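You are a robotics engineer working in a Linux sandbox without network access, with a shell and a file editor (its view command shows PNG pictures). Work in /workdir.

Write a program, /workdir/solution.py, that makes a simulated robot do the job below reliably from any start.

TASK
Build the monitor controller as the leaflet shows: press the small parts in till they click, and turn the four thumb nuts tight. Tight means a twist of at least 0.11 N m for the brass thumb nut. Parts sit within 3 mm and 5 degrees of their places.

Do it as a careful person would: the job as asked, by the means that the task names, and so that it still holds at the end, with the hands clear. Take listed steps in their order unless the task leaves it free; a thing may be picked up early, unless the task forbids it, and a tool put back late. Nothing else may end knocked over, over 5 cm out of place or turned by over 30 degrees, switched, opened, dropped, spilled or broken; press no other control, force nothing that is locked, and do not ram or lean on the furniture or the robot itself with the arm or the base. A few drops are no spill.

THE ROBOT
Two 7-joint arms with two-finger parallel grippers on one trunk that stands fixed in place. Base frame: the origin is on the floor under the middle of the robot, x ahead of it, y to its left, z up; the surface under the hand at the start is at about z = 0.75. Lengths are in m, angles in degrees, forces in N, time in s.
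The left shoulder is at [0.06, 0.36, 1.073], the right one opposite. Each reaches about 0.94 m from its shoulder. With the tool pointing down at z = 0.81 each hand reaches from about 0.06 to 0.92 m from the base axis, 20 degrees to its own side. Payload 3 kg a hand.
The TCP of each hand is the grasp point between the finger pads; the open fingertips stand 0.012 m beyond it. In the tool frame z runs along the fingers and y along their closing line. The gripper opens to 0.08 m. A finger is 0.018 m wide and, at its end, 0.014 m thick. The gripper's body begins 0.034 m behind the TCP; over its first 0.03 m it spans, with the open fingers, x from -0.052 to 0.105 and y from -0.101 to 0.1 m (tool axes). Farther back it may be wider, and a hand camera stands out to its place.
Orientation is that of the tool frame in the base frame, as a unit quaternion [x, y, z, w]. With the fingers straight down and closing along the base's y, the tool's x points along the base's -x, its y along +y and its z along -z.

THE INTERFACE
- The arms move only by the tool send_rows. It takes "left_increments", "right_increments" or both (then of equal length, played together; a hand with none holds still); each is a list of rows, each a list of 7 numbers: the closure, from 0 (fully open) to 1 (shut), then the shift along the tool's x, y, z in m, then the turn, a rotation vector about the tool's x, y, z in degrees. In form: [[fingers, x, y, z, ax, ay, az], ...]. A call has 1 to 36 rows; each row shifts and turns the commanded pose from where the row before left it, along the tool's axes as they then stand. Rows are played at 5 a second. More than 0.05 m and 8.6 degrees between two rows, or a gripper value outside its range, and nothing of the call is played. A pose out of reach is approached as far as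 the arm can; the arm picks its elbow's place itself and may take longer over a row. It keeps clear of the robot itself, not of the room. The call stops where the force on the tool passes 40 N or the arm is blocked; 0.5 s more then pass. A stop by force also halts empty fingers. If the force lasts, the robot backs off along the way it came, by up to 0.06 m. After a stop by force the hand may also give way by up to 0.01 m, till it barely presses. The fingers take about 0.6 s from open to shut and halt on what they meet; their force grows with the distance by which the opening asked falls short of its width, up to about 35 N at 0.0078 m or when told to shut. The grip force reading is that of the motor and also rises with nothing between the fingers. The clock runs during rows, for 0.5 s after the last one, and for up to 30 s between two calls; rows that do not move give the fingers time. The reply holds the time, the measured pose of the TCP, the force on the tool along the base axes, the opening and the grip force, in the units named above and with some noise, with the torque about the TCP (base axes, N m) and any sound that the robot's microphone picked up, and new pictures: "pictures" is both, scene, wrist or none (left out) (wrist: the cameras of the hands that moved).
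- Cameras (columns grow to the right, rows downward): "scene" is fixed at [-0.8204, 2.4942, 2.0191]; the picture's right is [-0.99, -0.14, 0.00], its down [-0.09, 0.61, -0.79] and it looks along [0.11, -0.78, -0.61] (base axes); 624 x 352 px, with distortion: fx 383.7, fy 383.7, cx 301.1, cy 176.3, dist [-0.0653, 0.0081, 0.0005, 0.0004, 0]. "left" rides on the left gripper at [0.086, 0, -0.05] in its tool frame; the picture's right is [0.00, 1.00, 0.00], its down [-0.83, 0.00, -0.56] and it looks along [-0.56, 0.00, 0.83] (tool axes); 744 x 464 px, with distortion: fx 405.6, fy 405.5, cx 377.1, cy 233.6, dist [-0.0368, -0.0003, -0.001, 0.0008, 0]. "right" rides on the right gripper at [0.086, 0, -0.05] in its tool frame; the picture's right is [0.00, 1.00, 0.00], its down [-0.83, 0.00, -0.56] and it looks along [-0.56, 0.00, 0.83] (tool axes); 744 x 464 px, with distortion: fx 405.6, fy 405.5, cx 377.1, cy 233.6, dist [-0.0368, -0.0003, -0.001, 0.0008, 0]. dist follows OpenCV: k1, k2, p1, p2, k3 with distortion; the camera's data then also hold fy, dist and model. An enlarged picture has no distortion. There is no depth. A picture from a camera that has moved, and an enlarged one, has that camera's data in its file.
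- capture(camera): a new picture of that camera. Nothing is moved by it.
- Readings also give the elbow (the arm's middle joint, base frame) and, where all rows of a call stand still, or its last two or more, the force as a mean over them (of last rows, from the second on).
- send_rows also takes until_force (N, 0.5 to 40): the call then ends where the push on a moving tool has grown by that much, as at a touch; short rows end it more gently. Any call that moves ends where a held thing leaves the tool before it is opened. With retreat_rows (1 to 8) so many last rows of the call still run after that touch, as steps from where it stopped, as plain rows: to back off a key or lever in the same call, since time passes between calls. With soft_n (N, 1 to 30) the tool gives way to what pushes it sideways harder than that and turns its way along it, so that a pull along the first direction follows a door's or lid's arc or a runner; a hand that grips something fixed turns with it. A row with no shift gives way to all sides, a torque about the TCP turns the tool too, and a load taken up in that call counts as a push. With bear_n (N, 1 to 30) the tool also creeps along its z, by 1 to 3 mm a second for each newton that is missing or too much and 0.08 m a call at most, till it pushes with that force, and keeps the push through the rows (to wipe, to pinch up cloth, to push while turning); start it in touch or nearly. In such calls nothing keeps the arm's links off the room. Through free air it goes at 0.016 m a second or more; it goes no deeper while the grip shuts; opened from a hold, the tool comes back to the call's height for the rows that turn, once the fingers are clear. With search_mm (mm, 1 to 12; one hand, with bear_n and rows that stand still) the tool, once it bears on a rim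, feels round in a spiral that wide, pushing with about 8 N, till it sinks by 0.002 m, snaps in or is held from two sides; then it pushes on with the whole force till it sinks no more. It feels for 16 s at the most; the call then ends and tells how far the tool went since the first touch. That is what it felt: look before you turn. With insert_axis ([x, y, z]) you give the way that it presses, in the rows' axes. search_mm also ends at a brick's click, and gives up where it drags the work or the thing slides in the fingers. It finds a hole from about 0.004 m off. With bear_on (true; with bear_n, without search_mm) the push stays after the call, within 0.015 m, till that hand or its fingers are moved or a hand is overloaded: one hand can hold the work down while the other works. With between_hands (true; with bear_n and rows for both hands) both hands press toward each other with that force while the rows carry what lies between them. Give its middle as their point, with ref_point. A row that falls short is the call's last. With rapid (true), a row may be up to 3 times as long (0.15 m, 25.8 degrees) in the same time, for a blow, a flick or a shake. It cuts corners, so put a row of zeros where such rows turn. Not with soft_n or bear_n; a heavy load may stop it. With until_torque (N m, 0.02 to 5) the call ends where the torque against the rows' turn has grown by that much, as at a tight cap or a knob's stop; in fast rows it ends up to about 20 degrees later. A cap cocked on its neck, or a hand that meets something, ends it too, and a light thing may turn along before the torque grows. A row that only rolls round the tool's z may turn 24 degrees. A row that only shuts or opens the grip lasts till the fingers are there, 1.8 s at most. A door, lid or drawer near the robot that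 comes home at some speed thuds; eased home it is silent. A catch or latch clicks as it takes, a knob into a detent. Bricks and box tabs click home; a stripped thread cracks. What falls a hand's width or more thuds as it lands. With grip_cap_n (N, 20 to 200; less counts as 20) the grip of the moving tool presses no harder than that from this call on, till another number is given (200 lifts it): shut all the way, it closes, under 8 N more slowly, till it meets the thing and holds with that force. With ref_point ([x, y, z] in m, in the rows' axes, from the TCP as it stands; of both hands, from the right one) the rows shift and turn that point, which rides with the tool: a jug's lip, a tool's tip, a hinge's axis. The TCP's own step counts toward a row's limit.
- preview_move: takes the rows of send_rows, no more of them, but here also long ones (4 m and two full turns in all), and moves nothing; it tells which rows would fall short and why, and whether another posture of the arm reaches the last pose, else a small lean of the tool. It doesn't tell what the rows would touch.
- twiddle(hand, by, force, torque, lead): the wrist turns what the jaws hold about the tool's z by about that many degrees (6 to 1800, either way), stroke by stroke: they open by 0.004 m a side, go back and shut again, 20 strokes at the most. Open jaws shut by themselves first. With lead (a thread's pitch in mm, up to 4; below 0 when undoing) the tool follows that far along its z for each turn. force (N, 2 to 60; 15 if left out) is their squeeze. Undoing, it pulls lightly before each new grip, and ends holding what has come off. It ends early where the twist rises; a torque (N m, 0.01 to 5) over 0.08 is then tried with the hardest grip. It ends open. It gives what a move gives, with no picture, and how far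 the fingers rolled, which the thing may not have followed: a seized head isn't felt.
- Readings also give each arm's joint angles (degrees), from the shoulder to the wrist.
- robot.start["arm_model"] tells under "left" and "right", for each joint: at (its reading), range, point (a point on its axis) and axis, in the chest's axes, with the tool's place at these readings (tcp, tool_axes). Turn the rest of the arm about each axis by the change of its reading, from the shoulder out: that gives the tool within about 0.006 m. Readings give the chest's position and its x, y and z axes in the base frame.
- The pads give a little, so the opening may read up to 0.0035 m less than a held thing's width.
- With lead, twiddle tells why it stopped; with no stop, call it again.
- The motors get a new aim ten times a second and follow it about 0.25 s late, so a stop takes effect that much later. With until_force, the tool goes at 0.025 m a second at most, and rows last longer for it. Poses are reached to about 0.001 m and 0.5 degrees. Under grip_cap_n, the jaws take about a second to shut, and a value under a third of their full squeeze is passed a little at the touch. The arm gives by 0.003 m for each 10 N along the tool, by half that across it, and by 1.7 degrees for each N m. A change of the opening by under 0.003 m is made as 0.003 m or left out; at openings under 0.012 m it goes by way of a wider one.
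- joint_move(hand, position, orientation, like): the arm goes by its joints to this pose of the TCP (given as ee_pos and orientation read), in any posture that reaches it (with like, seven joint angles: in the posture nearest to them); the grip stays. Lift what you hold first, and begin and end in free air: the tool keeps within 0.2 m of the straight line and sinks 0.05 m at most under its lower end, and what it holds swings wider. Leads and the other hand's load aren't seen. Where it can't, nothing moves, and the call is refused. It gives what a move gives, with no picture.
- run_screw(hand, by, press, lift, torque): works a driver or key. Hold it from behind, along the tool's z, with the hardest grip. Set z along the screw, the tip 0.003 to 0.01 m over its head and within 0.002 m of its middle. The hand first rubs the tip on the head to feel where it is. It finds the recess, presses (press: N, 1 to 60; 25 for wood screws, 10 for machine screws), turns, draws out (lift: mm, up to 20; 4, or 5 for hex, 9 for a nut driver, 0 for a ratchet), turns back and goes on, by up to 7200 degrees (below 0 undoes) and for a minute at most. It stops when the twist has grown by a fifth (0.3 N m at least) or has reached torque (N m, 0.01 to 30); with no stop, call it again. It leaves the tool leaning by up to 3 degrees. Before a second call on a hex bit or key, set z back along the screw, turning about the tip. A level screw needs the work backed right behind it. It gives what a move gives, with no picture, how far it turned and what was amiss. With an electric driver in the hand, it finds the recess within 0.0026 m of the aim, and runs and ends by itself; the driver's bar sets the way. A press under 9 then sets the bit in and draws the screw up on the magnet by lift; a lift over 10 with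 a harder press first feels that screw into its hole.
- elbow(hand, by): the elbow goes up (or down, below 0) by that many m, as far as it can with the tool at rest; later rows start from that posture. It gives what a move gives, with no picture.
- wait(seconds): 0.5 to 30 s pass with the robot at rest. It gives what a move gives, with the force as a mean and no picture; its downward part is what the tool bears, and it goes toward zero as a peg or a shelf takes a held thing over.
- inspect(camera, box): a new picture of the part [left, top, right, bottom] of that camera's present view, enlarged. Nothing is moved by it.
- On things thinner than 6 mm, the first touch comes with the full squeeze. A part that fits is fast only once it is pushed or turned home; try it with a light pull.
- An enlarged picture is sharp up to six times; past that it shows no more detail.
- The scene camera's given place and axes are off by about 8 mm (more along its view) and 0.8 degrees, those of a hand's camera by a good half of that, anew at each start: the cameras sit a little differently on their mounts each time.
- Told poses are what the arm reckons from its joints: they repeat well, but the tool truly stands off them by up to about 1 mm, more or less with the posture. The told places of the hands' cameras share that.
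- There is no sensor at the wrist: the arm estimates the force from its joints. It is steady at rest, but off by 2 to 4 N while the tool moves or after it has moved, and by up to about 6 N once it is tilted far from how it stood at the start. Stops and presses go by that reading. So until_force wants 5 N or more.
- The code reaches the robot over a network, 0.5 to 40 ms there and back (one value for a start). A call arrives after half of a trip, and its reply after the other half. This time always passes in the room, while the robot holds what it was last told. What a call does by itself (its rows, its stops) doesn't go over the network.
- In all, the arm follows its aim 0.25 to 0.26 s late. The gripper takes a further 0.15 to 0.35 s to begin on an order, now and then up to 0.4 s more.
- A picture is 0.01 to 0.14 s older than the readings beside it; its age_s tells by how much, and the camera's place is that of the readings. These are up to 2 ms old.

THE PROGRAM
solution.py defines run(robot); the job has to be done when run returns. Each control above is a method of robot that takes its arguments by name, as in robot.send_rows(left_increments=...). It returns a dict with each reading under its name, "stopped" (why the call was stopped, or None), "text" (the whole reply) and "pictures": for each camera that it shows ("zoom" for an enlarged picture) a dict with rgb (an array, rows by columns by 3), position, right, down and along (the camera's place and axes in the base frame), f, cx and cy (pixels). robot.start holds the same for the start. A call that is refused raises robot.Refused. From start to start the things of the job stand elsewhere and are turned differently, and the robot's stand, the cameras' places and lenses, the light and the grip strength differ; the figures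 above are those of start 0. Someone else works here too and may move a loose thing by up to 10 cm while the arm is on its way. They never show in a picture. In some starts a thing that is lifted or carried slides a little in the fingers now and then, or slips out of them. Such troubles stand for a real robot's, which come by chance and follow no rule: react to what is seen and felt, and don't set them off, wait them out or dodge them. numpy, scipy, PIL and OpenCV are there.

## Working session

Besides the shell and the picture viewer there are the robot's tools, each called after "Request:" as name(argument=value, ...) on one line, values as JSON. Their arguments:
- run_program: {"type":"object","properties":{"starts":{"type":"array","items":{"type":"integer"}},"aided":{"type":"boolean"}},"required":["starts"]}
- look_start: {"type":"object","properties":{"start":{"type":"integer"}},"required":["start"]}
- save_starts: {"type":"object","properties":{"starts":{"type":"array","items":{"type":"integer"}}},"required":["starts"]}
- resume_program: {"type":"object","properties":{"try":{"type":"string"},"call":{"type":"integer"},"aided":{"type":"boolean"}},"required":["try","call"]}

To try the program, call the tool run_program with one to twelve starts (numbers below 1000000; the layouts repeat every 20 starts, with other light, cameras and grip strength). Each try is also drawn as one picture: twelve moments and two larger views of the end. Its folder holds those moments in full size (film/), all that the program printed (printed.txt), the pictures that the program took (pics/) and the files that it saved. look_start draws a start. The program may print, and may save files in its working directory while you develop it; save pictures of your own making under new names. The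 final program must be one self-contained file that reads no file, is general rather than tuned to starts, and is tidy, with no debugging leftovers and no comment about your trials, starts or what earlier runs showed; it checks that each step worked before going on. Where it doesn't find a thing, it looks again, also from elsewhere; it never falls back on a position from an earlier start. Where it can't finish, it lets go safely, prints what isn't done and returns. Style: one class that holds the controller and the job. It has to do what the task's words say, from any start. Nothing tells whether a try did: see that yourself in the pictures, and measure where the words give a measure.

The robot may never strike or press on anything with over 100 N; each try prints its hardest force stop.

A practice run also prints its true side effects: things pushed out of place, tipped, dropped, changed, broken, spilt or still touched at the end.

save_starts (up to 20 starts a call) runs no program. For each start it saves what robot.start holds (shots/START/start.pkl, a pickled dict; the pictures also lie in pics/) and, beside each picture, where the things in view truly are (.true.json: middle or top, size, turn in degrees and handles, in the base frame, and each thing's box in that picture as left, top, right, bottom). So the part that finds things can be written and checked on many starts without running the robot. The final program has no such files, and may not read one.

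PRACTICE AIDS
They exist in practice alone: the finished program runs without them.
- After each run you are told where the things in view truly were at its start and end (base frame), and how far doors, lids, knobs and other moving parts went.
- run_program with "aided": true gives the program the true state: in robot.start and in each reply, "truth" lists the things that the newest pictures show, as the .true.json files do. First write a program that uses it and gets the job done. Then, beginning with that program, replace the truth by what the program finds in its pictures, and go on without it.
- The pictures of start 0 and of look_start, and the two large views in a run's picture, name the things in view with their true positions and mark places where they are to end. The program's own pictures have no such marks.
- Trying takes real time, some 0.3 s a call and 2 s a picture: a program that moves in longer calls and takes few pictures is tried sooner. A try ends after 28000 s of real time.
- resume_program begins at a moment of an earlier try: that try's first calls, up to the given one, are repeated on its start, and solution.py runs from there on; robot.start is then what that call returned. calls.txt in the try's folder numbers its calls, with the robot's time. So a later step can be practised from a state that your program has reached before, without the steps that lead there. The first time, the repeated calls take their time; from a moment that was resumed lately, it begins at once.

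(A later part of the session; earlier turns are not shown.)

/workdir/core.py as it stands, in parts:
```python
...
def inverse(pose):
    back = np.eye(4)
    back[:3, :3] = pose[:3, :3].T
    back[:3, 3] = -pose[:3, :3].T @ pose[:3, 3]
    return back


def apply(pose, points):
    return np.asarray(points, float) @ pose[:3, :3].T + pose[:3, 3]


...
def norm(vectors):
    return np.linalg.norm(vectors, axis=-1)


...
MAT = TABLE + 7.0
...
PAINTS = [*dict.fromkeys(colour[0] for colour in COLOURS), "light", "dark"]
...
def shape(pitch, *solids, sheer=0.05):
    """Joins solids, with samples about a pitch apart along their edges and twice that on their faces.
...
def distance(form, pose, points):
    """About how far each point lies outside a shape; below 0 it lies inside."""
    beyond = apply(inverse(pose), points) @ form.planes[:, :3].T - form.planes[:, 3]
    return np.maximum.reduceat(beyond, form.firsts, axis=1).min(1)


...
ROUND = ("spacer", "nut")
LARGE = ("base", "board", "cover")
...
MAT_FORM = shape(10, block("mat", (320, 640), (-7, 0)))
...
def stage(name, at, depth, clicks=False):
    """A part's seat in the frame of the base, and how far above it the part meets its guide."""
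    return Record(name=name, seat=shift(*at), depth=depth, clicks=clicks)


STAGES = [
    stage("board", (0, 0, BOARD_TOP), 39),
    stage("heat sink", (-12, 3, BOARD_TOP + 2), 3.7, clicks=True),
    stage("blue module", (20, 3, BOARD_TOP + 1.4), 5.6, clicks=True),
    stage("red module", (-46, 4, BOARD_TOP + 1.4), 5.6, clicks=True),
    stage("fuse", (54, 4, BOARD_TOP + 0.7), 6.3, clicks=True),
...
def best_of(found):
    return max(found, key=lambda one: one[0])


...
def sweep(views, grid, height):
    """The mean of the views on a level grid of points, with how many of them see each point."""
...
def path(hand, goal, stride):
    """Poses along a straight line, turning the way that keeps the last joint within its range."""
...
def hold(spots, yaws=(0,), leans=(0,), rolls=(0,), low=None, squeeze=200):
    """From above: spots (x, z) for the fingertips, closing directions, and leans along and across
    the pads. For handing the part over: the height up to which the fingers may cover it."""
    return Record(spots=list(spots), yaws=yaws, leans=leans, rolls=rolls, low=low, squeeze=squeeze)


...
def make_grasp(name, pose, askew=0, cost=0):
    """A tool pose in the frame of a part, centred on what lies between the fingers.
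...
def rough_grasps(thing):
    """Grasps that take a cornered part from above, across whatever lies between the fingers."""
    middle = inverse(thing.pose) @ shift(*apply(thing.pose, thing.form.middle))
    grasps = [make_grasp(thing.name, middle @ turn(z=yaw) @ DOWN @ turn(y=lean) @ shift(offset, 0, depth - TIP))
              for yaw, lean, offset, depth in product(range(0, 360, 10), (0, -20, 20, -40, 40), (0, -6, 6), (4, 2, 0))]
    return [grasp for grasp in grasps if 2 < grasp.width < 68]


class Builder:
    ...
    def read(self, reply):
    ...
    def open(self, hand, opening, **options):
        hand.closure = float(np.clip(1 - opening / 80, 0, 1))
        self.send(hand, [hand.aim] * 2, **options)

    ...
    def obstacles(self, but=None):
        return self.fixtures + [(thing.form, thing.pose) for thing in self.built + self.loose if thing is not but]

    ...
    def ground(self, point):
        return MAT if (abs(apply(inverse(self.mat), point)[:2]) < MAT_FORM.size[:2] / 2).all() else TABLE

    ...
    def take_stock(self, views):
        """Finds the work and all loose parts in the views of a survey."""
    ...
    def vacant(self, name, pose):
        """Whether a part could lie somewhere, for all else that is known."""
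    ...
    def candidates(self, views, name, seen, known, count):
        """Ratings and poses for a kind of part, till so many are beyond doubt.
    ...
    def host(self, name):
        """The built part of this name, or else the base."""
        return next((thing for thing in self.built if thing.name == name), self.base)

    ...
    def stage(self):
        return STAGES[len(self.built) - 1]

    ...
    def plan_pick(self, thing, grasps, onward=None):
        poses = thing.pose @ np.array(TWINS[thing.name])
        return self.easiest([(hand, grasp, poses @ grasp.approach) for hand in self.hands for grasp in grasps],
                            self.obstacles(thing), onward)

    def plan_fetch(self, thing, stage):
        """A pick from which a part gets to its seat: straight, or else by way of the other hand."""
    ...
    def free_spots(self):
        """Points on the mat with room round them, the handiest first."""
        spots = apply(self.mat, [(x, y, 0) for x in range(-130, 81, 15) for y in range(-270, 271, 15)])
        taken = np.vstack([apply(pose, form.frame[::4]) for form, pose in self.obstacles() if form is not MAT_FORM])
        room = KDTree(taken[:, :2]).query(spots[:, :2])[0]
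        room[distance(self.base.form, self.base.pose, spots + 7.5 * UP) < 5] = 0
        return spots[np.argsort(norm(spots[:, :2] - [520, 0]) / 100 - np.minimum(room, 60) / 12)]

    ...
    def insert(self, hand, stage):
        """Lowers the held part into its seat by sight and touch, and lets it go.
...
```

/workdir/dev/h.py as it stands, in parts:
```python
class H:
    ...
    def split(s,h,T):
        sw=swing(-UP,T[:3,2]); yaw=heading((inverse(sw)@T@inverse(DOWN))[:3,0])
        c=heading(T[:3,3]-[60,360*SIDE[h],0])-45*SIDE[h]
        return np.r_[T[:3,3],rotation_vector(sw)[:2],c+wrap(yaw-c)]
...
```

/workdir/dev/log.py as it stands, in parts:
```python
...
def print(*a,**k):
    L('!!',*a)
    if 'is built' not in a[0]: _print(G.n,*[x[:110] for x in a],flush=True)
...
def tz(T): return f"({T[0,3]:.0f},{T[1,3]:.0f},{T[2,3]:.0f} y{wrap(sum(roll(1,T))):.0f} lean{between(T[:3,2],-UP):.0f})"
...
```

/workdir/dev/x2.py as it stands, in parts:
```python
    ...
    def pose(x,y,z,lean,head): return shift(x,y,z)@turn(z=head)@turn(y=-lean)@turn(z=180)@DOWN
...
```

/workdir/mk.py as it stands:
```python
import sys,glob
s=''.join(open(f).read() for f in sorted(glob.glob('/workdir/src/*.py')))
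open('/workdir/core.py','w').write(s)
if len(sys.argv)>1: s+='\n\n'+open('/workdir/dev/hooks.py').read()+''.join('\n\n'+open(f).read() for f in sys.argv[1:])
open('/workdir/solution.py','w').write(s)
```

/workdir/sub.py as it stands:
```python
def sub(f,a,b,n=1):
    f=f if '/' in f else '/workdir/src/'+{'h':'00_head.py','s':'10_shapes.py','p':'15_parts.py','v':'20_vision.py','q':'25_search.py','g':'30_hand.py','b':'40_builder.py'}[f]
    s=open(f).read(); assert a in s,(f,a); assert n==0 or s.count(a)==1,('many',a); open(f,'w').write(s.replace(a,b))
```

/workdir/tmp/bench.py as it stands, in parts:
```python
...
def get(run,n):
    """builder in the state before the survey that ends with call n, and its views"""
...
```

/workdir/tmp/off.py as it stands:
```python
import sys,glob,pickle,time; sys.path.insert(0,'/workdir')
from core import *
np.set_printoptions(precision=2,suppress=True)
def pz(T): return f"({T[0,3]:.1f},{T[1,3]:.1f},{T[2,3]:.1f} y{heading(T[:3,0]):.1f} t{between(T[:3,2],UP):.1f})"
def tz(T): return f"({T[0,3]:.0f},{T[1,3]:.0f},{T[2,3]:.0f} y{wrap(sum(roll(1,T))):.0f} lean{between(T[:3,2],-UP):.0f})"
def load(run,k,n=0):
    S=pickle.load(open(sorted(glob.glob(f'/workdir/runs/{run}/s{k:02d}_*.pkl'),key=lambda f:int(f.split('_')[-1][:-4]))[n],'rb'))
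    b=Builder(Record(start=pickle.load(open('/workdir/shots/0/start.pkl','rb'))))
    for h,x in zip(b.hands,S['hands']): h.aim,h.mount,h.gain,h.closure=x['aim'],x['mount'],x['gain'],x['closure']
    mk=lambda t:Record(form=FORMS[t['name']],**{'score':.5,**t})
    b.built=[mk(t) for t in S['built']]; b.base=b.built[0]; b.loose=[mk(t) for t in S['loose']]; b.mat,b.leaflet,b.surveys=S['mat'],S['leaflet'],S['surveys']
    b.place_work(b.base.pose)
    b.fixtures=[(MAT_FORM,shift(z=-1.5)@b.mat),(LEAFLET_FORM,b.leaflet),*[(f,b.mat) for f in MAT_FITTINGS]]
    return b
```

View /workdir/tmp/a.png

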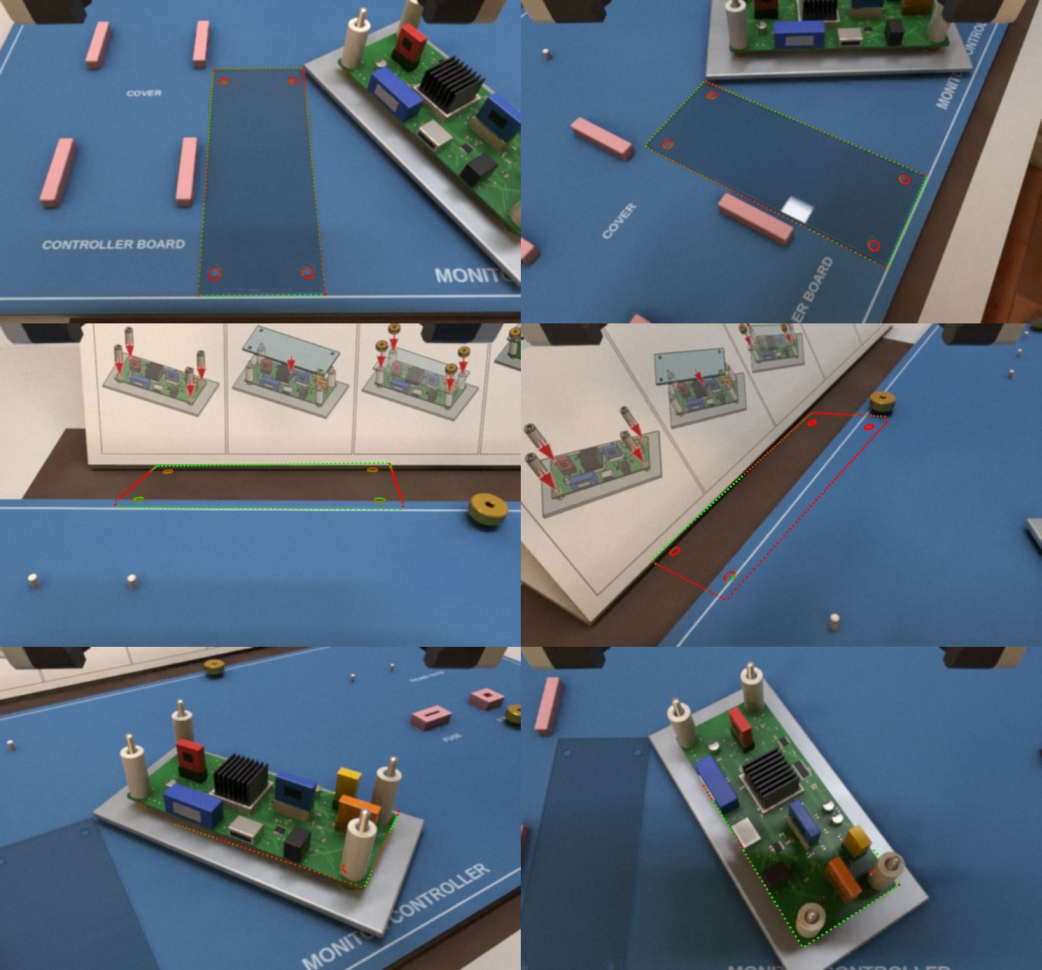

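```bash
cd /workdir; grep -n "DROP spacer" -A14 runs/062_start103/log.txt | cut -c1-250 | head -70; sed -n 1,40p tmp/sv.py
```

```text
230: 994 DROP spacer (538.5,160.1,832.5 y-38.6 t0.4)
231- 996 !! Trouble with the spacer: dev drop
232-1026 stock 58 s (593.1,121.7,757.0 y-53.4 t0.0) cover[659,308,766]0.48 nut[665,-136,762]0.79 nut[761,-152,763]0.75 spacer[661,-51,771]0.74 nut[798,125,763]0.71 nut[580,-81,762]0.69 spacer[654,455,764]0.63 spacer[736,484,764]0.62 spacer[547,339,76
233-1026 ===== spacer 7 sim 1584.3 real 2317
234-1032 study spacer 0.69 (660.5,-50.4,757.3 y-6.6 t0.2) moved [0.0, -0.0, 0.1] [0.0, -0.3, 0.1] truth[0.6, 0.4, -0.3] y134.0 t0
235-1032 take spacer left (660,-50,784 y-84 lean0) cost 4.7 touch 14 room 7.6
236-1042 take spacer 0.69 (660.8,-50.8,756.8 y-98.7 t0.2) moved [0.4, -0.3, 0.1] [-0.1, 0.1, -0.0] truth[0.2, 0.7, 0.2] y134.0 t0
237-1045   held 11.4 of 12.1 miss [0.1, 0.0, 0.4]
238-1047 sight_load spacer 0.52 (660.9,-50.3,781.6 y-83.8 t0.4) moved [-0.4, -0.0, -0.4] [0.3, 0.3, 0.0] truth[0.0, 0.4, 0.4] y134.0 t1
239-1047 insert left width 11.4
240-1051 sight_load spacer 0.6 (547.5,223.5,847.0 y-8.5 t0.6) moved [0.0, 0.0, -0.1] [0.0, 0.2, -0.0] truth[-0.6, -0.4, 0.0] y-151.0 t0
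241-1052 sight_work base 0.72 (592.8,122.6,757.0 y-53.6 t0.0) moved [-0.3, 0.9, 0.0] [-0.0, -0.0, -0.3] truth[-0.8, -0.6, -0.0] y126.0 t0
242-1055 sight_load spacer 0.51 (538.0,160.7,820.7 y-9.0 t0.3) moved [0.1, -0.0, -0.0] [0.0, 0.2, 0.0] truth[-1.1, 0.3, 0.3] y-151.0 t1
243-1056 sight_work base 0.65 (592.8,122.7,757.0 y-53.6 t0.0) moved [-0.0, 0.1, 0.0] [0.0, -0.0, -0.0] truth[-0.8, -0.7, -0.0] y126.0 t0
244-1058 feel insert touch left [-0.1, -0.2, 29.6] F [-2.4, -1.2, 0.3] h 27.6
--
273:1129 DROP spacer (546.6,68.7,846.3 y-97.7 t0.3)
274-1130 heard thud
275-1131 !! Trouble with the spacer: dev drop
276-1160 stock 87 s (592.5,123.5,757.0 y-52.6 t0.0) cover[659,307,766]0.48 nut[665,-136,763]0.78 spacer[547,69,771]0.72 nut[798,125,763]0.70 nut[580,-81,762]0.70 nut[761,-152,763]0.69 spacer[462,-13,756]0.50
277-1160 ===== spacer 9 sim 1772.5 real 2567
278-1170 study spacer 0.58 (547.0,69.8,758.0 y-5.7 t0.3) moved [-0.0, 0.0, 0.0] [0.0, 0.0, -0.0] truth[0.1, -0.7, -1.0] y4.0 t0
279-1170 take spacer right (547,70,784 y92 lean0) cost 4.4 touch 14 room 7.7
280-1180 take spacer 0.77 (547.0,69.7,756.7 y-57.7 t0.4) moved [-0.0, -0.0, -0.0] [0.1, 0.1, -0.0] truth[0.1, -0.7, 0.3] y4.0 t0
281-1183   held 11.5 of 12.1 miss [-0.0, 0.0, -0.0]
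282-1185 sight_load spacer 0.54 (547.3,68.8,781.5 y92.4 t0.6) moved [-0.0, -0.2, -0.1] [0.4, 0.5, 0.0] truth[-0.1, -0.8, 0.5] y4.0 t1
283-1185 insert right width 11.5
284-1189 sight_load spacer 0.51 (549.1,68.9,846.5 y82.5 t0.1) moved [0.0, 0.0, -0.0] [0.2, 0.2, 0.0] truth[-0.1, -0.9, 0.5] y-6.0 t0
285-1190 sight_work base 0.72 (591.9,124.0,757.0 y-52.7 t0.0) moved [-0.6, 0.5, -0.0] [-0.0, -0.0, -0.1] truth[0.1, -0.0, 0.0] y127.0 t0
286-1194 sight_load spacer 0.54 (613.4,60.4,821.0 y82.4 t0.2) moved [0.0, 0.0, 0.0] [0.0, 0.1, 0.0] truth[-0.3, -0.4, 1.0] y-6.0 t0
287-1195 sight_work base 0.65 (591.7,123.7,757.0 y-52.8 t0.0) moved [-0.2, -0.4, -0.0] [-0.0, 0.0, -0.1] truth[0.3, 0.3, 0.0] y127.0 t0
from bench import *
runs=[r.split('/')[-1] for r in sorted(glob.glob('/workdir/runs/06[01]_*'))]
for run in [r for r in runs if '061_' in r][int(sys.argv[1])::2]:
    s=int(run.split('start')[1]); n=surveys(run)[0]; b,views=get(run,n); t0=time.time()
    b.take_stock(views); tr=layout(s)
    miss=[(k,c.round().tolist()) for k,c in tr if k!='base' and not any(t.name==k and norm(apply(t.pose,t.form.middle)-c)<10 for t in b.loose)]
    extra=[(t.name,apply(t.pose,t.form.middle).round().tolist(),round(t.score,2)) for t in b.loose if not any(t.name==k and norm(apply(t.pose,t.form.middle)-c)<10 for k,c in tr)]
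    print(run,len(b.loose),f'{time.time()-t0:.0f}s','miss',miss,'extra',extra,'fuse',[round(float(t.score),2) for t in b.loose if t.name=='fuse'],'min',round(min(t.score for t in b.loose),2),flush=True)
```

```bash
cd /workdir; cat tmp/drops.py; python3 tmp/drops.py 062 | cut -c1-150 | tail -125
```

```text
import glob,re,sys,numpy as np
out=[]
for f in sorted(glob.glob(f'/workdir/runs/{sys.argv[1]}_*/log.txt')):
    L=open(f).read().split('\n'); mat=None
    for i,l in enumerate(L):
        m=re.match(r' *\d+ mat \((.*?),(.*?),',l)
        if m: mat=np.array([float(m[1]),float(m[2])])
        m=re.match(r' *(\d+) DROP (.*) \((.*?),(.*?),(.*?) y',l)
        if m:
            p=np.array([float(m[k]) for k in (3,4,5)]); name=m[2].replace(' ','')
            st=next((x for x in L[i:] if ' stock ' in x),'')
            c=[np.array(eval(a)) for a in re.findall(name+r'(\[.*?\])',st)]
            prev=[x for x in L[:i] if ' stock ' in x][-1]; old=[np.array(eval(a)) for a in re.findall(name+r'(\[.*?\])',prev)]
            if len(old)>1: c=[q for q in c if min(np.linalg.norm(q-o) for o in old)>4] or c
            d=min((np.linalg.norm((q-p)[:2]) for q in c),default=999)
            out.append((name,p[2]-757,d,p[0]-mat[0]))
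for n in sorted({o[0] for o in out}): print(n,[(round(o[1]),round(o[2])) for o in sorted(out,key=lambda o:o[1]) if o[0]==n])
bluemodule [(78, 10), (78, 10), (79, 10), (95, 58), (106, 54), (108, 9), (109, 9), (130, 60), (141, 47), (144, 81)]
board [(76, 1), (76, 1), (78, 0), (82, 1), (86, 2), (92, 1)]
cover [(76, 3), (76, 1), (86, 0)]
fuse [(77, 9), (95, 22), (96, 9), (97, 21), (102, 12), (112, 30), (130, 10), (130, 84), (144, 999)]
heatsink [(75, 55), (75, 1), (75, 1), (75, 0), (75, 1), (75, 1), (75, 0), (75, 2), (86, 9)]
jumper [(80, 11), (80, 11), (80, 10), (81, 12), (106, 42), (114, 39), (130, 64), (131, 91)]
nut [(74, 3), (74, 0), (74, 30), (74, 1), (74, 1), (75, 2), (75, 2), (75, 1), (75, 0), (75, 1), (75, 1), (75, 1), (75, 1), (76, 1), (76, 1), (76, 0), 
redmodule [(78, 10), (78, 10), (78, 11), (79, 6), (80, 13), (103, 52), (103, 51), (110, 18), (130, 26), (140, 999)]
spacer [(74, 0), (74, 209), (74, 0), (74, 0), (74, 295), (75, 0), (76, 179), (76, 1), (81, 1), (82, 0), (89, 13), (89, 19), (89, 0), (90, 24)]
```

```bash
cd /workdir; cp -r src src_062; cat > tmp/e1.py <<'E'
import sys; sys.path.insert(0,'/workdir')
from sub import sub
sub('b','''        """Points on the mat with room round them, the handiest first."""
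        spots = apply(self.mat, [(x, y, 0) for x in range(-130, 81, 15) for y in range(-270, 271, 15)])''',
'''        """Points on the mat with room round them, the handiest first; all well back from the edge of the bench."""
        spots = apply(self.mat, [(x, y, 0) for x in range(-60, 91, 15) for y in range(-270, 271, 15)])''')
E
python3 tmp/e1.py; python3 mk.py; cd tmp; cat > fs.py <<'E'
from off import *
runs=[r.split('/')[-1] for r in sorted(glob.glob('/workdir/runs/06[012]_*')) if '76' not in r]
seen=set()
for run in runs:
    s=int(run.split('start')[1])%20
    if s in seen: continue
    seen.add(s); out=[]
    for k in (3,4,5,6):
        try: b=load(run,k)
        except IndexError: continue
        st=b.stage(); t=[t for t in b.loose if t.name==st.name][0]; sp=b.free_spots()[0]
        taken = np.vstack([apply(pose, form.frame[::4]) for form, pose in b.obstacles() if form is not MAT_FORM])
        p=b.plan_fetch(t,st)
        out.append(f"{apply(inverse(b.mat),sp)[:2].round().astype(int).tolist()} r{norm(taken[:,:2]-sp[:2]).min():.0f} c{p.cost:.1f}")
    print(s,b.mat[:2,3].round(),out,flush=True)
E
python3 fs.py
```

```text
1 [648.  44.] ['[-60, 30] r53 c9.8', '[-60, 30] r52 cinf', '[-60, 30] r51 c10.9', '[-60, 30] r51 c9.4']
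2 [648.  -6.] ['[-60, 105] r61 c6.1', '[-60, 105] r61 c6.3', '[-60, 105] r61 c10.5', '[-60, 105] r61 c7.2']
3 [643.  92.] ['[60, -75] r64 c6.5', '[60, -75] r64 c8.3', '[60, -75] r64 cinf', '[45, -75] r59 c6.3']
4 [699. -55.] ['[-60, 135] r41 c6.6', '[-60, 135] r41 cinf', '[-60, 135] r41 c11.9', '[-60, 135] r41 cinf']
8 [499.  -6.] ['[15, 90] r52 c7.2', '[15, 90] r52 cinf', '[15, 90] r52 c9.0', '[15, 90] r52 c7.4']
10 [698.  95.] ['[-45, -75] r56 cinf', '[-45, -75] r57 c6.1', '[-45, -75] r57 cinf', '[-45, -75] r57 c9.4']
12 [648.  95.] ['[-60, -75] r63 cinf', '[-60, -75] r63 cinf', '[-60, -75] r63 cinf', '[-60, -75] r63 cinf']
17 [646.  38.] ['[-60, -30] r61 c7.3', '[-60, -30] r61 cinf', '[-60, -30] r61 c9.8', '[-60, -30] r63 cinf']
18 [599.  87.] ['[75, -30] r51 c6.8', '[75, -30] r51 c10.0', '[75, -30] r51 cinf', '[75, -30] r51 c9.6']
0 [552.  -9.] ['[90, 30] r50 c6.6', '[90, 15] r49 cinf', '[90, 0] r50 c9.4', '[90, 0] r50 c7.8']
5 [599.  45.] ['[30, -75] r59 c6.2', '[30, -75] r59 cinf', '[30, -90] r60 c9.7', '[30, -75] r59 c8.1']
6 [598.  96.] ['[-60, -75] r63 c6.2', '[-60, -75] r63 c6.3', '[-60, -75] r63 c10.3', '[-60, -75] r63 cinf']
7 [599.  45.] ['[-60, 105] r55 c5.6', '[-60, 105] r55 cinf', '[-60, 105] r54 c9.6', '[-60, 105] r55 cinf']
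9 [698.  -5.] ['[-60, -90] r39 c6.4', '[-60, -105] r40 cinf', '[-60, -105] r40 cinf', '[-60, -105] r40 c7.4']
11 [598.  95.] ['[-60, 105] r61 c6.4', '[-60, 105] r61 c9.2', '[-60, 105] r61 cinf', '[-60, 105] r61 c6.9']Traceback (most recent call last):
  File "/workdir/tmp/fs.py", line 11, in <module>
    st=b.stage(); t=[t for t in b.loose if t.name==st.name][0]; sp=b.free_spots()[0]
                    ~~~~~~~~~~~~~~~~~~~~~~~~~~~~~~~~~~~~~~~^^^
IndexError: list index out of range
```

```bash
cd /workdir/tmp; sed -i 's/st=b.stage(); t=\[t for t in b.loose if t.name==st.name\]\[0\];/st=b.stage(); t=([t for t in b.loose if t.name==st.name] or [None])[0]\n        if t is None: continue\n       /' fs.py; mkdir -p old; cat ../src_062/*.py > old/core.py; sed 's/^from off import \*/import sys; sys.path.insert(0,"\/workdir\/tmp\/old"); import core; from off import */' fs.py > fs_old.py; python3 fs_old.py > fs_old.txt & cd ..; python3 - <<'E'
import sys; sys.path.insert(0,'/workdir')
from sub import sub
sub('b','for x in range(-60, 91, 15)','for x in range(-60, 61, 15)')
E
python3 mk.py; cd tmp; python3 fs.py > fs_new.txt; wait; paste -d'\n' fs_old.txt fs_new.txt
```

```text
1 [648.  44.] ['[-130, 0] r68 c10.7', '[-130, 0] r68 cinf', '[-130, 0] r68 c11.3', '[-130, 0] r68 c10.4']
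1 [648.  44.] ['[-60, 30] r53 c9.8', '[-60, 30] r52 cinf', '[-60, 30] r51 c10.9', '[-60, 30] r51 c9.4']
2 [648.  -6.] ['[-130, 15] r57 c6.9', '[-130, 15] r58 c7.1', '[-130, 15] r58 c11.3', '[-130, 15] r58 c8.1']
2 [648.  -6.] ['[-60, 105] r61 c6.1', '[-60, 105] r61 c6.3', '[-60, 105] r61 c10.5', '[-60, 105] r61 c7.2']
3 [643.  92.] ['[-130, -90] r94 c7.3', '[-130, -90] r93 c9.1', '[-130, -90] r94 cinf', '[-130, -90] r94 c7.2']
3 [643.  92.] ['[60, -75] r64 c6.5', '[60, -75] r64 c8.3', '[60, -75] r64 cinf', '[45, -75] r59 c6.3']
4 [699. -55.] ['[-130, 60] r88 c7.3', '[-130, 60] r88 cinf', '[-130, 60] r87 c12.3', '[-130, 60] r89 cinf']
4 [699. -55.] ['[-60, 135] r41 c6.6', '[-60, 135] r41 cinf', '[-60, 135] r41 c11.9', '[-60, 135] r41 cinf']
8 [499.  -6.] ['[-100, -30] r61 c7.6', '[-100, -30] r61 cinf', '[-100, -30] r61 c10.8', '[-100, -30] r61 c9.3']
8 [499.  -6.] ['[15, 90] r52 c7.2', '[15, 90] r52 cinf', '[15, 90] r52 c9.0', '[15, 90] r52 c7.4']
10 [698.  95.] ['[-130, -105] r64 cinf', '[-130, -105] r64 c6.8', '[-130, -105] r64 cinf', '[-130, -105] r63 c10.1']
10 [698.  95.] ['[-45, -75] r56 cinf', '[-45, -75] r57 c6.1', '[-45, -75] r57 cinf', '[-45, -75] r57 c9.4']
12 [648.  95.] ['[-130, -90] r109 cinf', '[-130, -90] r109 cinf', '[-130, -90] r109 cinf', '[-130, -90] r109 cinf']
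12 [648.  95.] ['[-60, -75] r63 cinf', '[-60, -75] r63 cinf', '[-60, -75] r63 cinf', '[-60, -75] r63 cinf']
17 [646.  38.] ['[-130, -30] r60 c7.4', '[-130, -30] r60 cinf', '[-130, -30] r60 c10.1', '[-130, -30] r133 cinf']
17 [646.  38.] ['[-60, -30] r61 c7.3', '[-60, -30] r61 cinf', '[-60, -30] r61 c9.8', '[-60, -30] r63 cinf']
18 [599.  87.] ['[-115, -120] r60 c7.2', '[-130, -105] r63 c10.6', '[-130, -105] r63 cinf', '[-130, -105] r62 c11.3']
18 [599.  87.] ['[60, -45] r47 c6.8', '[60, -45] r48 c10.0', '[60, -45] r48 cinf', '[60, -45] r48 c9.6']
0 [552.  -9.] ['[-130, 0] r56 c7.4', '[-130, 0] r56 cinf', '[-130, 0] r56 c10.9', '[-115, 105] r63 c8.5']
0 [552.  -9.] ['[-60, 120] r41 c7.1', '[-60, 120] r40 cinf', '[-60, 135] r41 c9.8', '[-60, 135] r41 c7.8']
5 [599.  45.] ['[-130, 60] r67 c6.3', '[-130, 60] r67 cinf', '[-130, 60] r68 c10.4', '[-130, -105] r67 c9.5']
5 [599.  45.] ['[30, -75] r59 c6.2', '[30, -75] r59 cinf', '[30, -90] r60 c9.7', '[30, -75] r59 c8.1']
6 [598.  96.] ['[-85, -90] r69 c6.3', '[-85, -90] r69 c6.4', '[-85, -90] r69 c10.5', '[-85, -90] r69 cinf']
6 [598.  96.] ['[-60, -75] r63 c6.2', '[-60, -75] r63 c6.3', '[-60, -75] r63 c10.3', '[-60, -75] r63 cinf']
7 [599.  45.] ['[-115, -45] r67 c6.7', '[-115, -45] r68 cinf', '[-115, -45] r66 c10.2', '[-115, -45] r66 cinf']
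7 [599.  45.] ['[-60, 105] r55 c5.6', '[-60, 105] r55 cinf', '[-60, 105] r54 c9.6', '[-60, 105] r55 cinf']
9 [698.  -5.] ['[-130, 0] r88 c6.7', '[-130, 0] r87 cinf', '[-130, 0] r87 cinf', '[-130, 0] r86 c7.7']
9 [698.  -5.] ['[-60, -90] r39 c6.4', '[-60, -105] r40 cinf', '[-60, -105] r40 cinf', '[-60, -105] r40 c7.4']
11 [598.  95.] ['[-115, -90] r66 c7.0', '[-115, -90] r66 c9.8', '[-115, -90] r66 cinf', '[-115, -90] r66 c7.5']
11 [598.  95.] ['[-60, 105] r61 c6.4', '[-60, 105] r61 c9.2', '[-60, 105] r61 cinf', '[-60, 105] r61 c6.9']
13 [648.  45.] ['[-130, -45] r97 cinf', '[-130, -45] r97 c7.1', '[-130, -45] r97 cinf']
13 [648.  45.] ['[-60, -90] r48 cinf', '[-60, -90] r47 c6.9', '[-60, -90] r48 cinf']
14 [549.  45.] ['[-85, 0] r67 cinf', '[-85, 0] r67 c7.3', '[-85, 0] r66 cinf']
14 [549.  45.] ['[-60, 30] r64 cinf', '[-60, 30] r64 c6.3', '[-60, 30] r63 cinf']
15 [648.  46.] ['[-130, -45] r76 cinf', '[-130, -45] r76 cinf', '[-130, -45] r76 c11.3', '[-130, -45] r79 c7.3']
15 [648.  46.] ['[-60, -45] r82 cinf', '[-60, -45] r83 cinf', '[-60, -45] r83 c10.9', '[-60, -45] r82 c7.1']
16 [698.  96.] ['[-130, -75] r69 c7.2', '[-130, -75] r69 c6.5', '[-130, -75] r69 c12.8', '[-130, -90] r81 c8.3']
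16 [698.  96.] ['[30, -90] r60 c6.5', '[30, -90] r60 c5.9', '[30, -90] r59 c12.3', '[30, -90] r59 c7.6']
19 [648.  -5.] ['[-130, 15] r66 c6.5', '[-130, 15] r66 c7.6']
19 [648.  -5.] ['[-60, 105] r62 c5.6', '[-60, 105] r61 c7.7']
```

```bash
cd /workdir; cat > tmp/tk.py <<'E'
import glob,re,collections,sys
rows=[]
for f in sorted(glob.glob(f'/workdir/runs/{sys.argv[1]}_*/log.txt')):
    L=open(f).read().split('\n')
    for i,l in enumerate(L):
        m=re.match(r' *(\d+) take (.*) (left|right) \(.*lean(\d+)\) cost (.*) touch (\d+) room (.*)',l)
        if m:
            nxt=[x for x in L[i+1:i+14]]
            res='?'
            for x in nxt:
                if '!!' in x: res='FAIL '+x.split(':',1)[1][:60]; break
                if 'held' in x: res='ok'
                if res=='ok' and ('insert' in x or 'set down' in x or ' take ' in x or 'DROP' in x): break
            rows.append((m[2],int(m[6]),int(m[4]),float(m[7]),res,f.split('/')[-2],m[1]))
c=collections.Counter((r[0],r[1]) for r in rows)
for n in sorted({r[0] for r in rows}): print(n,{k[1]:v for k,v in sorted(c.items()) if k[0]==n})
for r in rows:
    if r[4]!='ok': print(r)
E
python3 tmp/tk.py '06[012]'
```

```text
base {0: 7}
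blue module {30: 41, 36: 6, 45: 2, 48: 1}
board {12: 1, 72: 32}
cover {2: 1, 3: 1, 6: 1, 12: 1, 36: 28}
fuse {12: 32, 14: 1, 16: 7, 17: 1, 18: 1, 19: 4, 21: 3, 22: 1, 29: 1}
heat sink {41: 1, 47: 1, 51: 6, 59: 1, 60: 20, 72: 12, 74: 1, 80: 1, 93: 1}
jumper {18: 3, 20: 1, 23: 2, 24: 1, 26: 1, 34: 1, 35: 36, 36: 4, 39: 1, 42: 1, 48: 6}
nut {18: 1, 19: 7, 23: 1, 24: 150, 31: 3, 34: 4, 36: 5}
red module {7: 1, 9: 3, 18: 4, 30: 40, 36: 1, 45: 13}
spacer {12: 22, 14: 89, 23: 1, 32: 2, 36: 1, 40: 1, 48: 5, 57: 2, 78: 1}
('fuse', 12, 3, 2.7, 'FAIL  the fuse has moved', '060_start63', '324')
('nut', 36, 1, 6.3, 'FAIL  the nut has moved', '060_start70', '705')
('fuse', 18, 18, 0.3, 'FAIL  the fingers meet something on their way to the fuse', '060_start72', '265')
('red module', 9, 31, 0.5, 'FAIL  the red module has moved', '060_start77', '261')
('nut', 24, 1, 8.0, 'FAIL  stopped in row 4 (right hand): the held thing left the tool', '061_start85', '1084')
('red module', 45, 1, 2.6, 'FAIL  the red module has moved', '061_start87', '231')
('red module', 45, 0, 2.5, 'FAIL  the red module has moved', '061_start89', '195')
('nut', 24, 1, 6.8, 'FAIL  the nut has moved', '061_start93', '806')
('nut', 24, 1, 6.3, 'FAIL  stopped in row 4 (right hand): the held thing left the tool', '061_start94', '1581')
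('nut', 24, 0, 5.2, 'FAIL  stopped in row 6 (left hand): the held thing left the tool;', '061_start94', '1888')
('jumper', 35, 7, 3.4, 'FAIL  the jumper has moved', '061_start96', '374')
('nut', 19, 1, 5.0, 'FAIL  the fingers meet something on their way to the nut', '061_start96', '873')
('nut', 19, 2, 8.0, "FAIL  the other hand can't get at the nut", '061_start96', '955')
('spacer', 32, 20, 0.5, 'FAIL  stopped in row 3 (left hand): the held thing left the tool;', '062_start101', '943')
('nut', 24, 1, 6.6, 'FAIL  the nut has moved', '062_start101', '1464')
('nut', 18, 60, 2.2, 'FAIL  the fingers meet something on their way to the nut', '062_start101', '1560')
('heat sink', 41, 60, 3.6, 'FAIL  stopped in row 4 (left hand): the held thing left the tool;', '062_start103', '202')
('heat sink', 51, 0, 8.0, 'FAIL  the heat sink has moved', '062_start104', '151')
('heat sink', 51, 0, 5.5, 'FAIL  stopped in row 3 (right hand): the held thing left the tool', '062_start104', '191')
('jumper', 35, 7, 3.2, 'FAIL  stopped in row 7 (left hand): the held thing left the tool;', '062_start104', '790')
('red module', 45, 1, 2.2, 'FAIL  the red module has moved', '062_start105', '313')
('blue module', 30, 1, 2.6, 'FAIL  the blue module has moved', '062_start110', '297')
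('cover', 2, 0, 6.3, 'FAIL  the fingers shut to 0.0 mm on the cover', '062_start110', '1192')
('cover', 3, 20, 2.0, 'FAIL  the fingers shut to 0.0 mm on the cover', '062_start110', '1271')
('red module', 18, 1, 2.3, 'FAIL  stopped in row 6 (left hand): the held thing left the tool;', '062_start112', '630')
('fuse', 16, 0, 2.4, 'FAIL  stopped in row 3 (right hand): the held thing left the tool', '062_start112', '834')
('fuse', 14, 8, 2.8, 'FAIL  stopped in row 4 (left hand): the held thing left the tool;', '062_start112', '890')
('jumper', 36, 3, 3.9, 'FAIL  stopped in row 3 (right hand): the held thing left the tool', '062_start112', '1137')
('jumper', 35, 6, 3.1, 'FAIL  stopped in row 3 (left hand): the held thing left the tool;', '062_start114', '601')
('red module', 9, 12, 0.8, 'FAIL  the fingers shut to 0.0 mm on the red module', '062_start117', '303')
('red module', 9, 12, 0.4, 'FAIL  the fingers shut to 0.0 mm on the red module', '062_start117', '348')
```

```bash
cd /workdir; awk '$1>=270 && $1<=460' runs/062_start117/log.txt | cut -c1-200; ls runs/062_start117/o03*; python3 -c "
import cv2,numpy as np,glob
fs=sorted(glob.glob('runs/062_start117/o03[0-6]*red*.jpg'))[:4]
ims=[cv2.imread(f) for f in fs]; w=max(i.shape[1] for i in ims)
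cv2.imwrite('tmp/a.png',cv2.resize(np.vstack([cv2.copyMakeBorder(i,0,0,0,w-i.shape[1],0) for i in ims]),None,fx=.6,fy=.6,interpolation=cv2.INTER_AREA))"
```

```text
 271 insert left width 5.1
 277 sight_load blue module 0.52 (630.9,-10.0,833.0 y-88.1 t0.3) moved [-0.2, -0.1, 0.0] [-0.0, -0.5, -0.1] truth[0.2, -0.1, 0.2] y92.0 t1
 278 sight_work board 0.63 (691.7,11.9,773.6 y-88.2 t0.0) moved [-0.2, -0.5, -0.0] [-0.0, -0.0, -0.0] truth[0.3, 0.1, 0.0] y-88.0 t0
 281 sight_load blue module 0.51 (695.1,-8.3,791.3 y-88.2 t0.5) moved [-0.0, 0.0, -0.0] [0.1, -0.2, 0.1] truth[-0.0, 0.3, -0.1] y92.0 t1
 282 sight_work board 0.68 (691.8,11.9,773.6 y-88.2 t0.0) moved [0.0, -0.0, 0.0] [-0.0, -0.0, 0.0] truth[0.2, 0.1, -0.0] y-88.0 t0
 284 feel insert touch left [0.3, 0.3, 4.1] F [-0.1, -0.9, 1.1] h 2.1
 286 heard snap
 287 push 32 0 calls 3 [-0.3, 3.0, 0.5] (696,-8,803 y-89 lean1) h 1.6
 288   in (696,-9,804 y-89 lean1) True
 289 ===== red module 4 sim 446.7 real 802
 303 study red module 0.65 (607.3,-145.0,760.4 y-53.1 t90.7) moved [-0.1, -0.0, 0.1] [-0.2, 0.5, 0.0] truth[0.1, 0.5, -0.4] y127.0 t90
 303 take red module right (615,-137,773 y37 lean12) cost 5.9 touch 9 room 0.8
 307 take red module 0.68 (607.6,-145.0,760.3 y-53.2 t90.8) moved [0.4, -0.1, 0.0] [-0.0, 0.1, -0.1] truth[-0.3, 0.6, -0.2] y127.0 t90
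 310 !! Trouble with the red module: the fingers shut to 0.0 mm on the red module
 341 stock 57 s (692.4,11.6,757.0 y-88.2 t0.0) cover[661,253,766]0.47 spacer[597,336,771]0.80 nut[608,-247,763]0.77 nut[563,-217,763]0.77 spacer[594,162,770]0.75 spacer[743,276,770]0.75 spacer[797,226
 341 ===== red module 4 sim 518.7 real 939
 348 study red module 0.63 (612.7,-150.4,760.2 y-51.8 t90.8) moved [-0.0, -0.0, 0.0] [-0.3, 0.5, -0.1] truth[-0.2, -0.3, -0.2] y128.0 t90
 348 take red module left (620,-142,773 y-142 lean12) cost 7.4 touch 9 room 0.4
 357 take red module 0.68 (612.3,-150.1,760.1 y-51.7 t90.7) moved [-0.3, 0.3, -0.1] [0.1, -0.1, 0.2] truth[0.2, -0.6, -0.1] y128.0 t90
 360 !! Trouble with the red module: the fingers shut to 0.0 mm on the red module
 361 STOP send_rows stopped in row 1 (left hand): the force on the tool passed its limit at 40 N (the readings are from after the stop); the commanded pose is now the measured one
 361 !! Trouble with the red module: stopped in row 1 (left hand): the force on the tool passed its limit at 40 N (the readings are from after the stop); the commanded pose is now the measured one
 391 stock 48 s (693.1,11.3,757.0 y-88.2 t0.0) cover[661,253,766]0.47 nut[609,-247,763]0.79 spacer[743,276,770]0.78 spacer[597,336,771]0.77 nut[690,-188,762]0.74 spacer[595,162,770]0.73 spacer[798,226
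 391 ===== red module 4 sim 607.9 real 1054
 399 study red module 0.67 (618.9,-158.7,760.4 y-56.5 t91.1) moved [-0.1, -0.0, 0.1] [-0.3, 0.7, -0.1] truth[0.1, 0.8, -0.3] y124.0 t90
 399 take red module right (630,-150,773 y80 lean40) cost 4.9 touch 7 room 2.2
 404 take red module 0.62 (619.5,-158.9,760.3 y-56.5 t91.1) moved [0.5, -0.2, -0.0] [0.1, 0.0, -0.0] truth[-0.5, 1.0, -0.2] y124.0 t90
 407   held 21.1 of 22.5 miss [-0.1, 0.0, 0.4]
 409 sight_load red module 0.59 (619.9,-158.6,785.5 y-56.3 t91.1) moved [0.2, 0.1, 0.1] [0.2, 0.2, -0.2] truth[-0.9, 0.6, -0.5] y125.0 t89
 415 feel set_down touch left [0.2, -0.1, 1.8] F [-0.2, -0.6, 1.3] 
 417 set down (508,24,795 y121 lean39)
 429 study red module 0.68 (514.1,-4.7,760.3 y-13.0 t89.8) moved [-0.1, 0.0, 0.2] [0.2, 0.8, 0.1] truth[-0.6, -0.8, -0.4] y167.0 t90
 429 take red module right (515,-1,770 y77 lean1) cost 6.1 touch 30 room 2.1
 438 take red module 0.75 (514.1,-5.1,760.1 y-13.0 t90.0) moved [-0.1, -0.4, -0.0] [-0.1, 0.0, 0.0] truth[-0.5, -0.4, -0.2] y167.0 t90
 441   held 14.7 of 15.8 miss [0.2, 0.0, 0.3]
 443 sight_load red module 0.58 (513.7,-5.0,785.0 y-12.9 t90.9) moved [-0.1, 0.0, 0.0] [-0.1, 1.2, 0.2] truth[-0.1, -0.5, 0.1] y167.0 t90
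 444 DROP red module (513.5,-4.3,835.2 y-13.0 t91.1)
 446 !! Trouble with the red module: dev drop
runs/062_start117/o0303_study_redmodule.jpg
runs/062_start117/o0307_take_redmodule.jpg
runs/062_start117/o0341_stock0.jpg
runs/062_start117/o0341_stock4.jpg
runs/062_start117/o0348_study_redmodule.jpg
runs/062_start117/o0357_take_redmodule.jpg
runs/062_start117/o0391_stock0.jpg
runs/062_start117/o0391_stock4.jpg
runs/062_start117/o0399_study_redmodule.jpg
```

View /workdir/tmp/a.png

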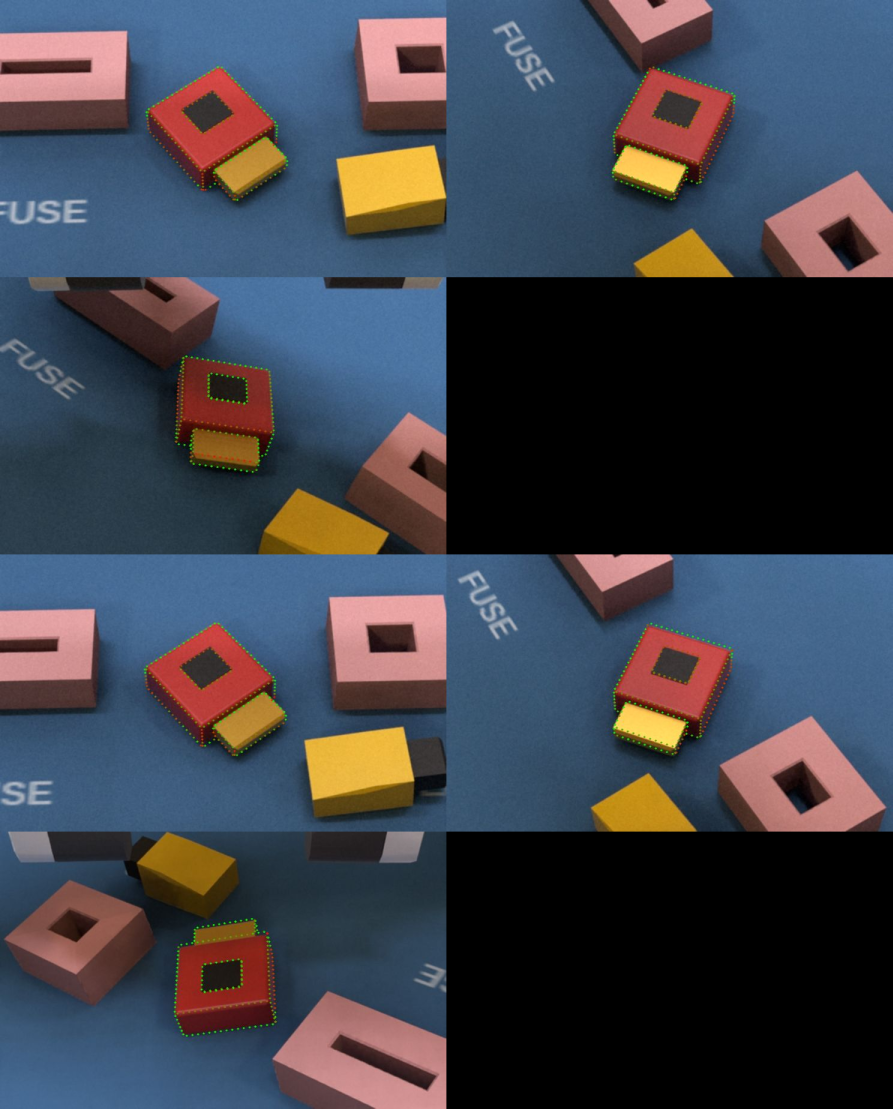

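```bash
cd /workdir; cat > tmp/e2.py <<'E'
import sys; sys.path.insert(0,'/workdir')
from sub import sub
sub('g','''        grasps += [make_grasp(name, pose, askew, cost) for askew in (0, -12, 12) if grasp.touch > 7]''',
'''        grasps += [make_grasp(name, pose, askew, cost) for askew in (0, -12, 12) if grasp.touch > 7 + abs(askew) / 2]''')
sub('g','''"cover": hold(product((0, -8, 8), (-2.5, -0.2)), rolls=range(-16, 17, 4), squeeze=20),''',
'''"cover": hold(product((0, -8, 8, -18, 18, -30, 30, -42, 42), (-2.5, -0.2)), rolls=range(-16, 17, 4), squeeze=20),''')
sub('b','''            if plan.cost == np.inf:
                plan = self.plan_pick(thing, rough_grasps(thing))''','''            if plan.cost == np.inf and thing.name not in LARGE:
                plan = self.plan_pick(thing, rough_grasps(thing))''')
sub('b','''        if score < 0.3:
            raise RuntimeError(f"the {host.name} isn't to be seen")''','''        if pose is None:
            raise RuntimeError(f"the {host.name} isn't to be seen")''')
sub('b','''        score, _, pose = best_of([(0, None, None), *self.candidates(views, host.name, seen, known, 1)])''',
'''        pose = best_of([(0, None, None), *self.candidates(views, host.name, seen, known, 1)])[2]''')
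sub('b','''        self.loose = []
        for names in''','''        self.loose = []
        known += [Record(name=stage.name, pose=self.base.pose @ stage.seat)
                  for stage in STAGES[len(self.built) - 1:] if stage.name == self.stage().name in ROUND]
        for names in''')
sub('b','''                if score > 0.3 and missing and self.vacant(name, pose):''','''                if missing and self.vacant(name, pose):''')
sub('b','''            in_vain = sum(name == other and norm(middle - there) < 25 for other, there in self.phantoms)
            score *= 0.8 ** (in_vain + max(distance(MAT_FORM, self.mat, [middle])[0] - 70, 0) / 100)
            if name in ("base", "cover") and self.ground(middle) != MAT or not (is_host or self.vacant(name, pose)):
                continue
            found.append((score, name, pose))
''','''            score *= 0.8 ** (max(distance(MAT_FORM, self.mat, [middle])[0] - 70, 0) / 100)
            if name == "cover" and middle[2] < MAT + 22:
                paints = sweep(near, apply(pose, form.skin.point)[None, :, :2], middle[2])[0]
                score *= min(2 * paints[..., PAINTS.index("mat")].mean(), 1)
            if score < 0.3 or name == "base" and self.ground(middle) != MAT or not (is_host or self.vacant(name, pose)):
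                continue
            score *= 0.8 ** sum(name == other and norm(middle - there) < 25 for other, there in self.phantoms)
            found.append((score, name, pose))
''')
sub('b','''            for force, sway in ((32, 0), (35, 3.5), (38, 5)):
                if stage.clicks and not self.clicked:''','''            if stage.name == "spacer" and abs(touched - load.form.size[2]) < 2:
                raise RuntimeError("there is a spacer on this stud already")
            for force, sway in ((32, 0), (35, 3.5), (38, 5)):
                if stage.clicks and not self.clicked:''')
E
python3 tmp/e2.py; python3 mk.py; cd tmp; cat > t1.py <<'E'
from bench import *
for run,n in [('062_start103',1026),('062_start110',1226),('062_start110',1261),('062_start110',1309),('062_start110',1183)][int(sys.argv[1])::2]:
    b,views=get(run,n); t0=time.time(); b.failures=1; b.take_stock(views)
    print(run,n,f'{time.time()-t0:.0f}s',[(t.name,apply(t.pose,t.form.middle).round().astype(int).tolist(),round(float(t.score),2)) for t in b.loose if t.name in('spacer','cover')],flush=True)
    if b.stage().name=='cover':
        t=[t for t in b.loose if t.name=='cover'][0]; t0=time.time(); p=b.plan_fetch(t,b.stage()); print('  ',p.cost,p.cost<np.inf and (tz(p.tool),p.grasp.pose[:3,3].round(1),p.grasp.touch),time.time()-t0)
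E
python3 t1.py 0 & python3 t1.py 1; wait
```

```text
062_start110 1226 35s [('cover', [620, 234, 758], 0.41)]
062_start103 1026 39s [('cover', [659, 307, 766], 0.45), ('spacer', [661, -52, 771], 0.66), ('spacer', [655, 454, 764], 0.6), ('spacer', [737, 482, 764], 0.6), ('spacer', [538, 158, 788], 0.59)]
062_start110 1261 29s [('cover', [620, 235, 758], 0.44)]
   inf False 0.19062304496765137
062_start110 1309 32s [('cover', [620, 234, 758], 0.41)]
   6.8666968442444 ('(649,234,768 y0 lean1)', array([30. , -0. , 11.5]), np.int64(36)) 0.12412524223327637
   6.713142905857907 ('(650,235,768 y1 lean0)', array([30. , -0. , 11.5]), np.int64(36)) 0.3685307502746582
062_start110 1183 20s [('cover', [619, 229, 762], 0.46)]
   inf False 0.11616134643554688
```

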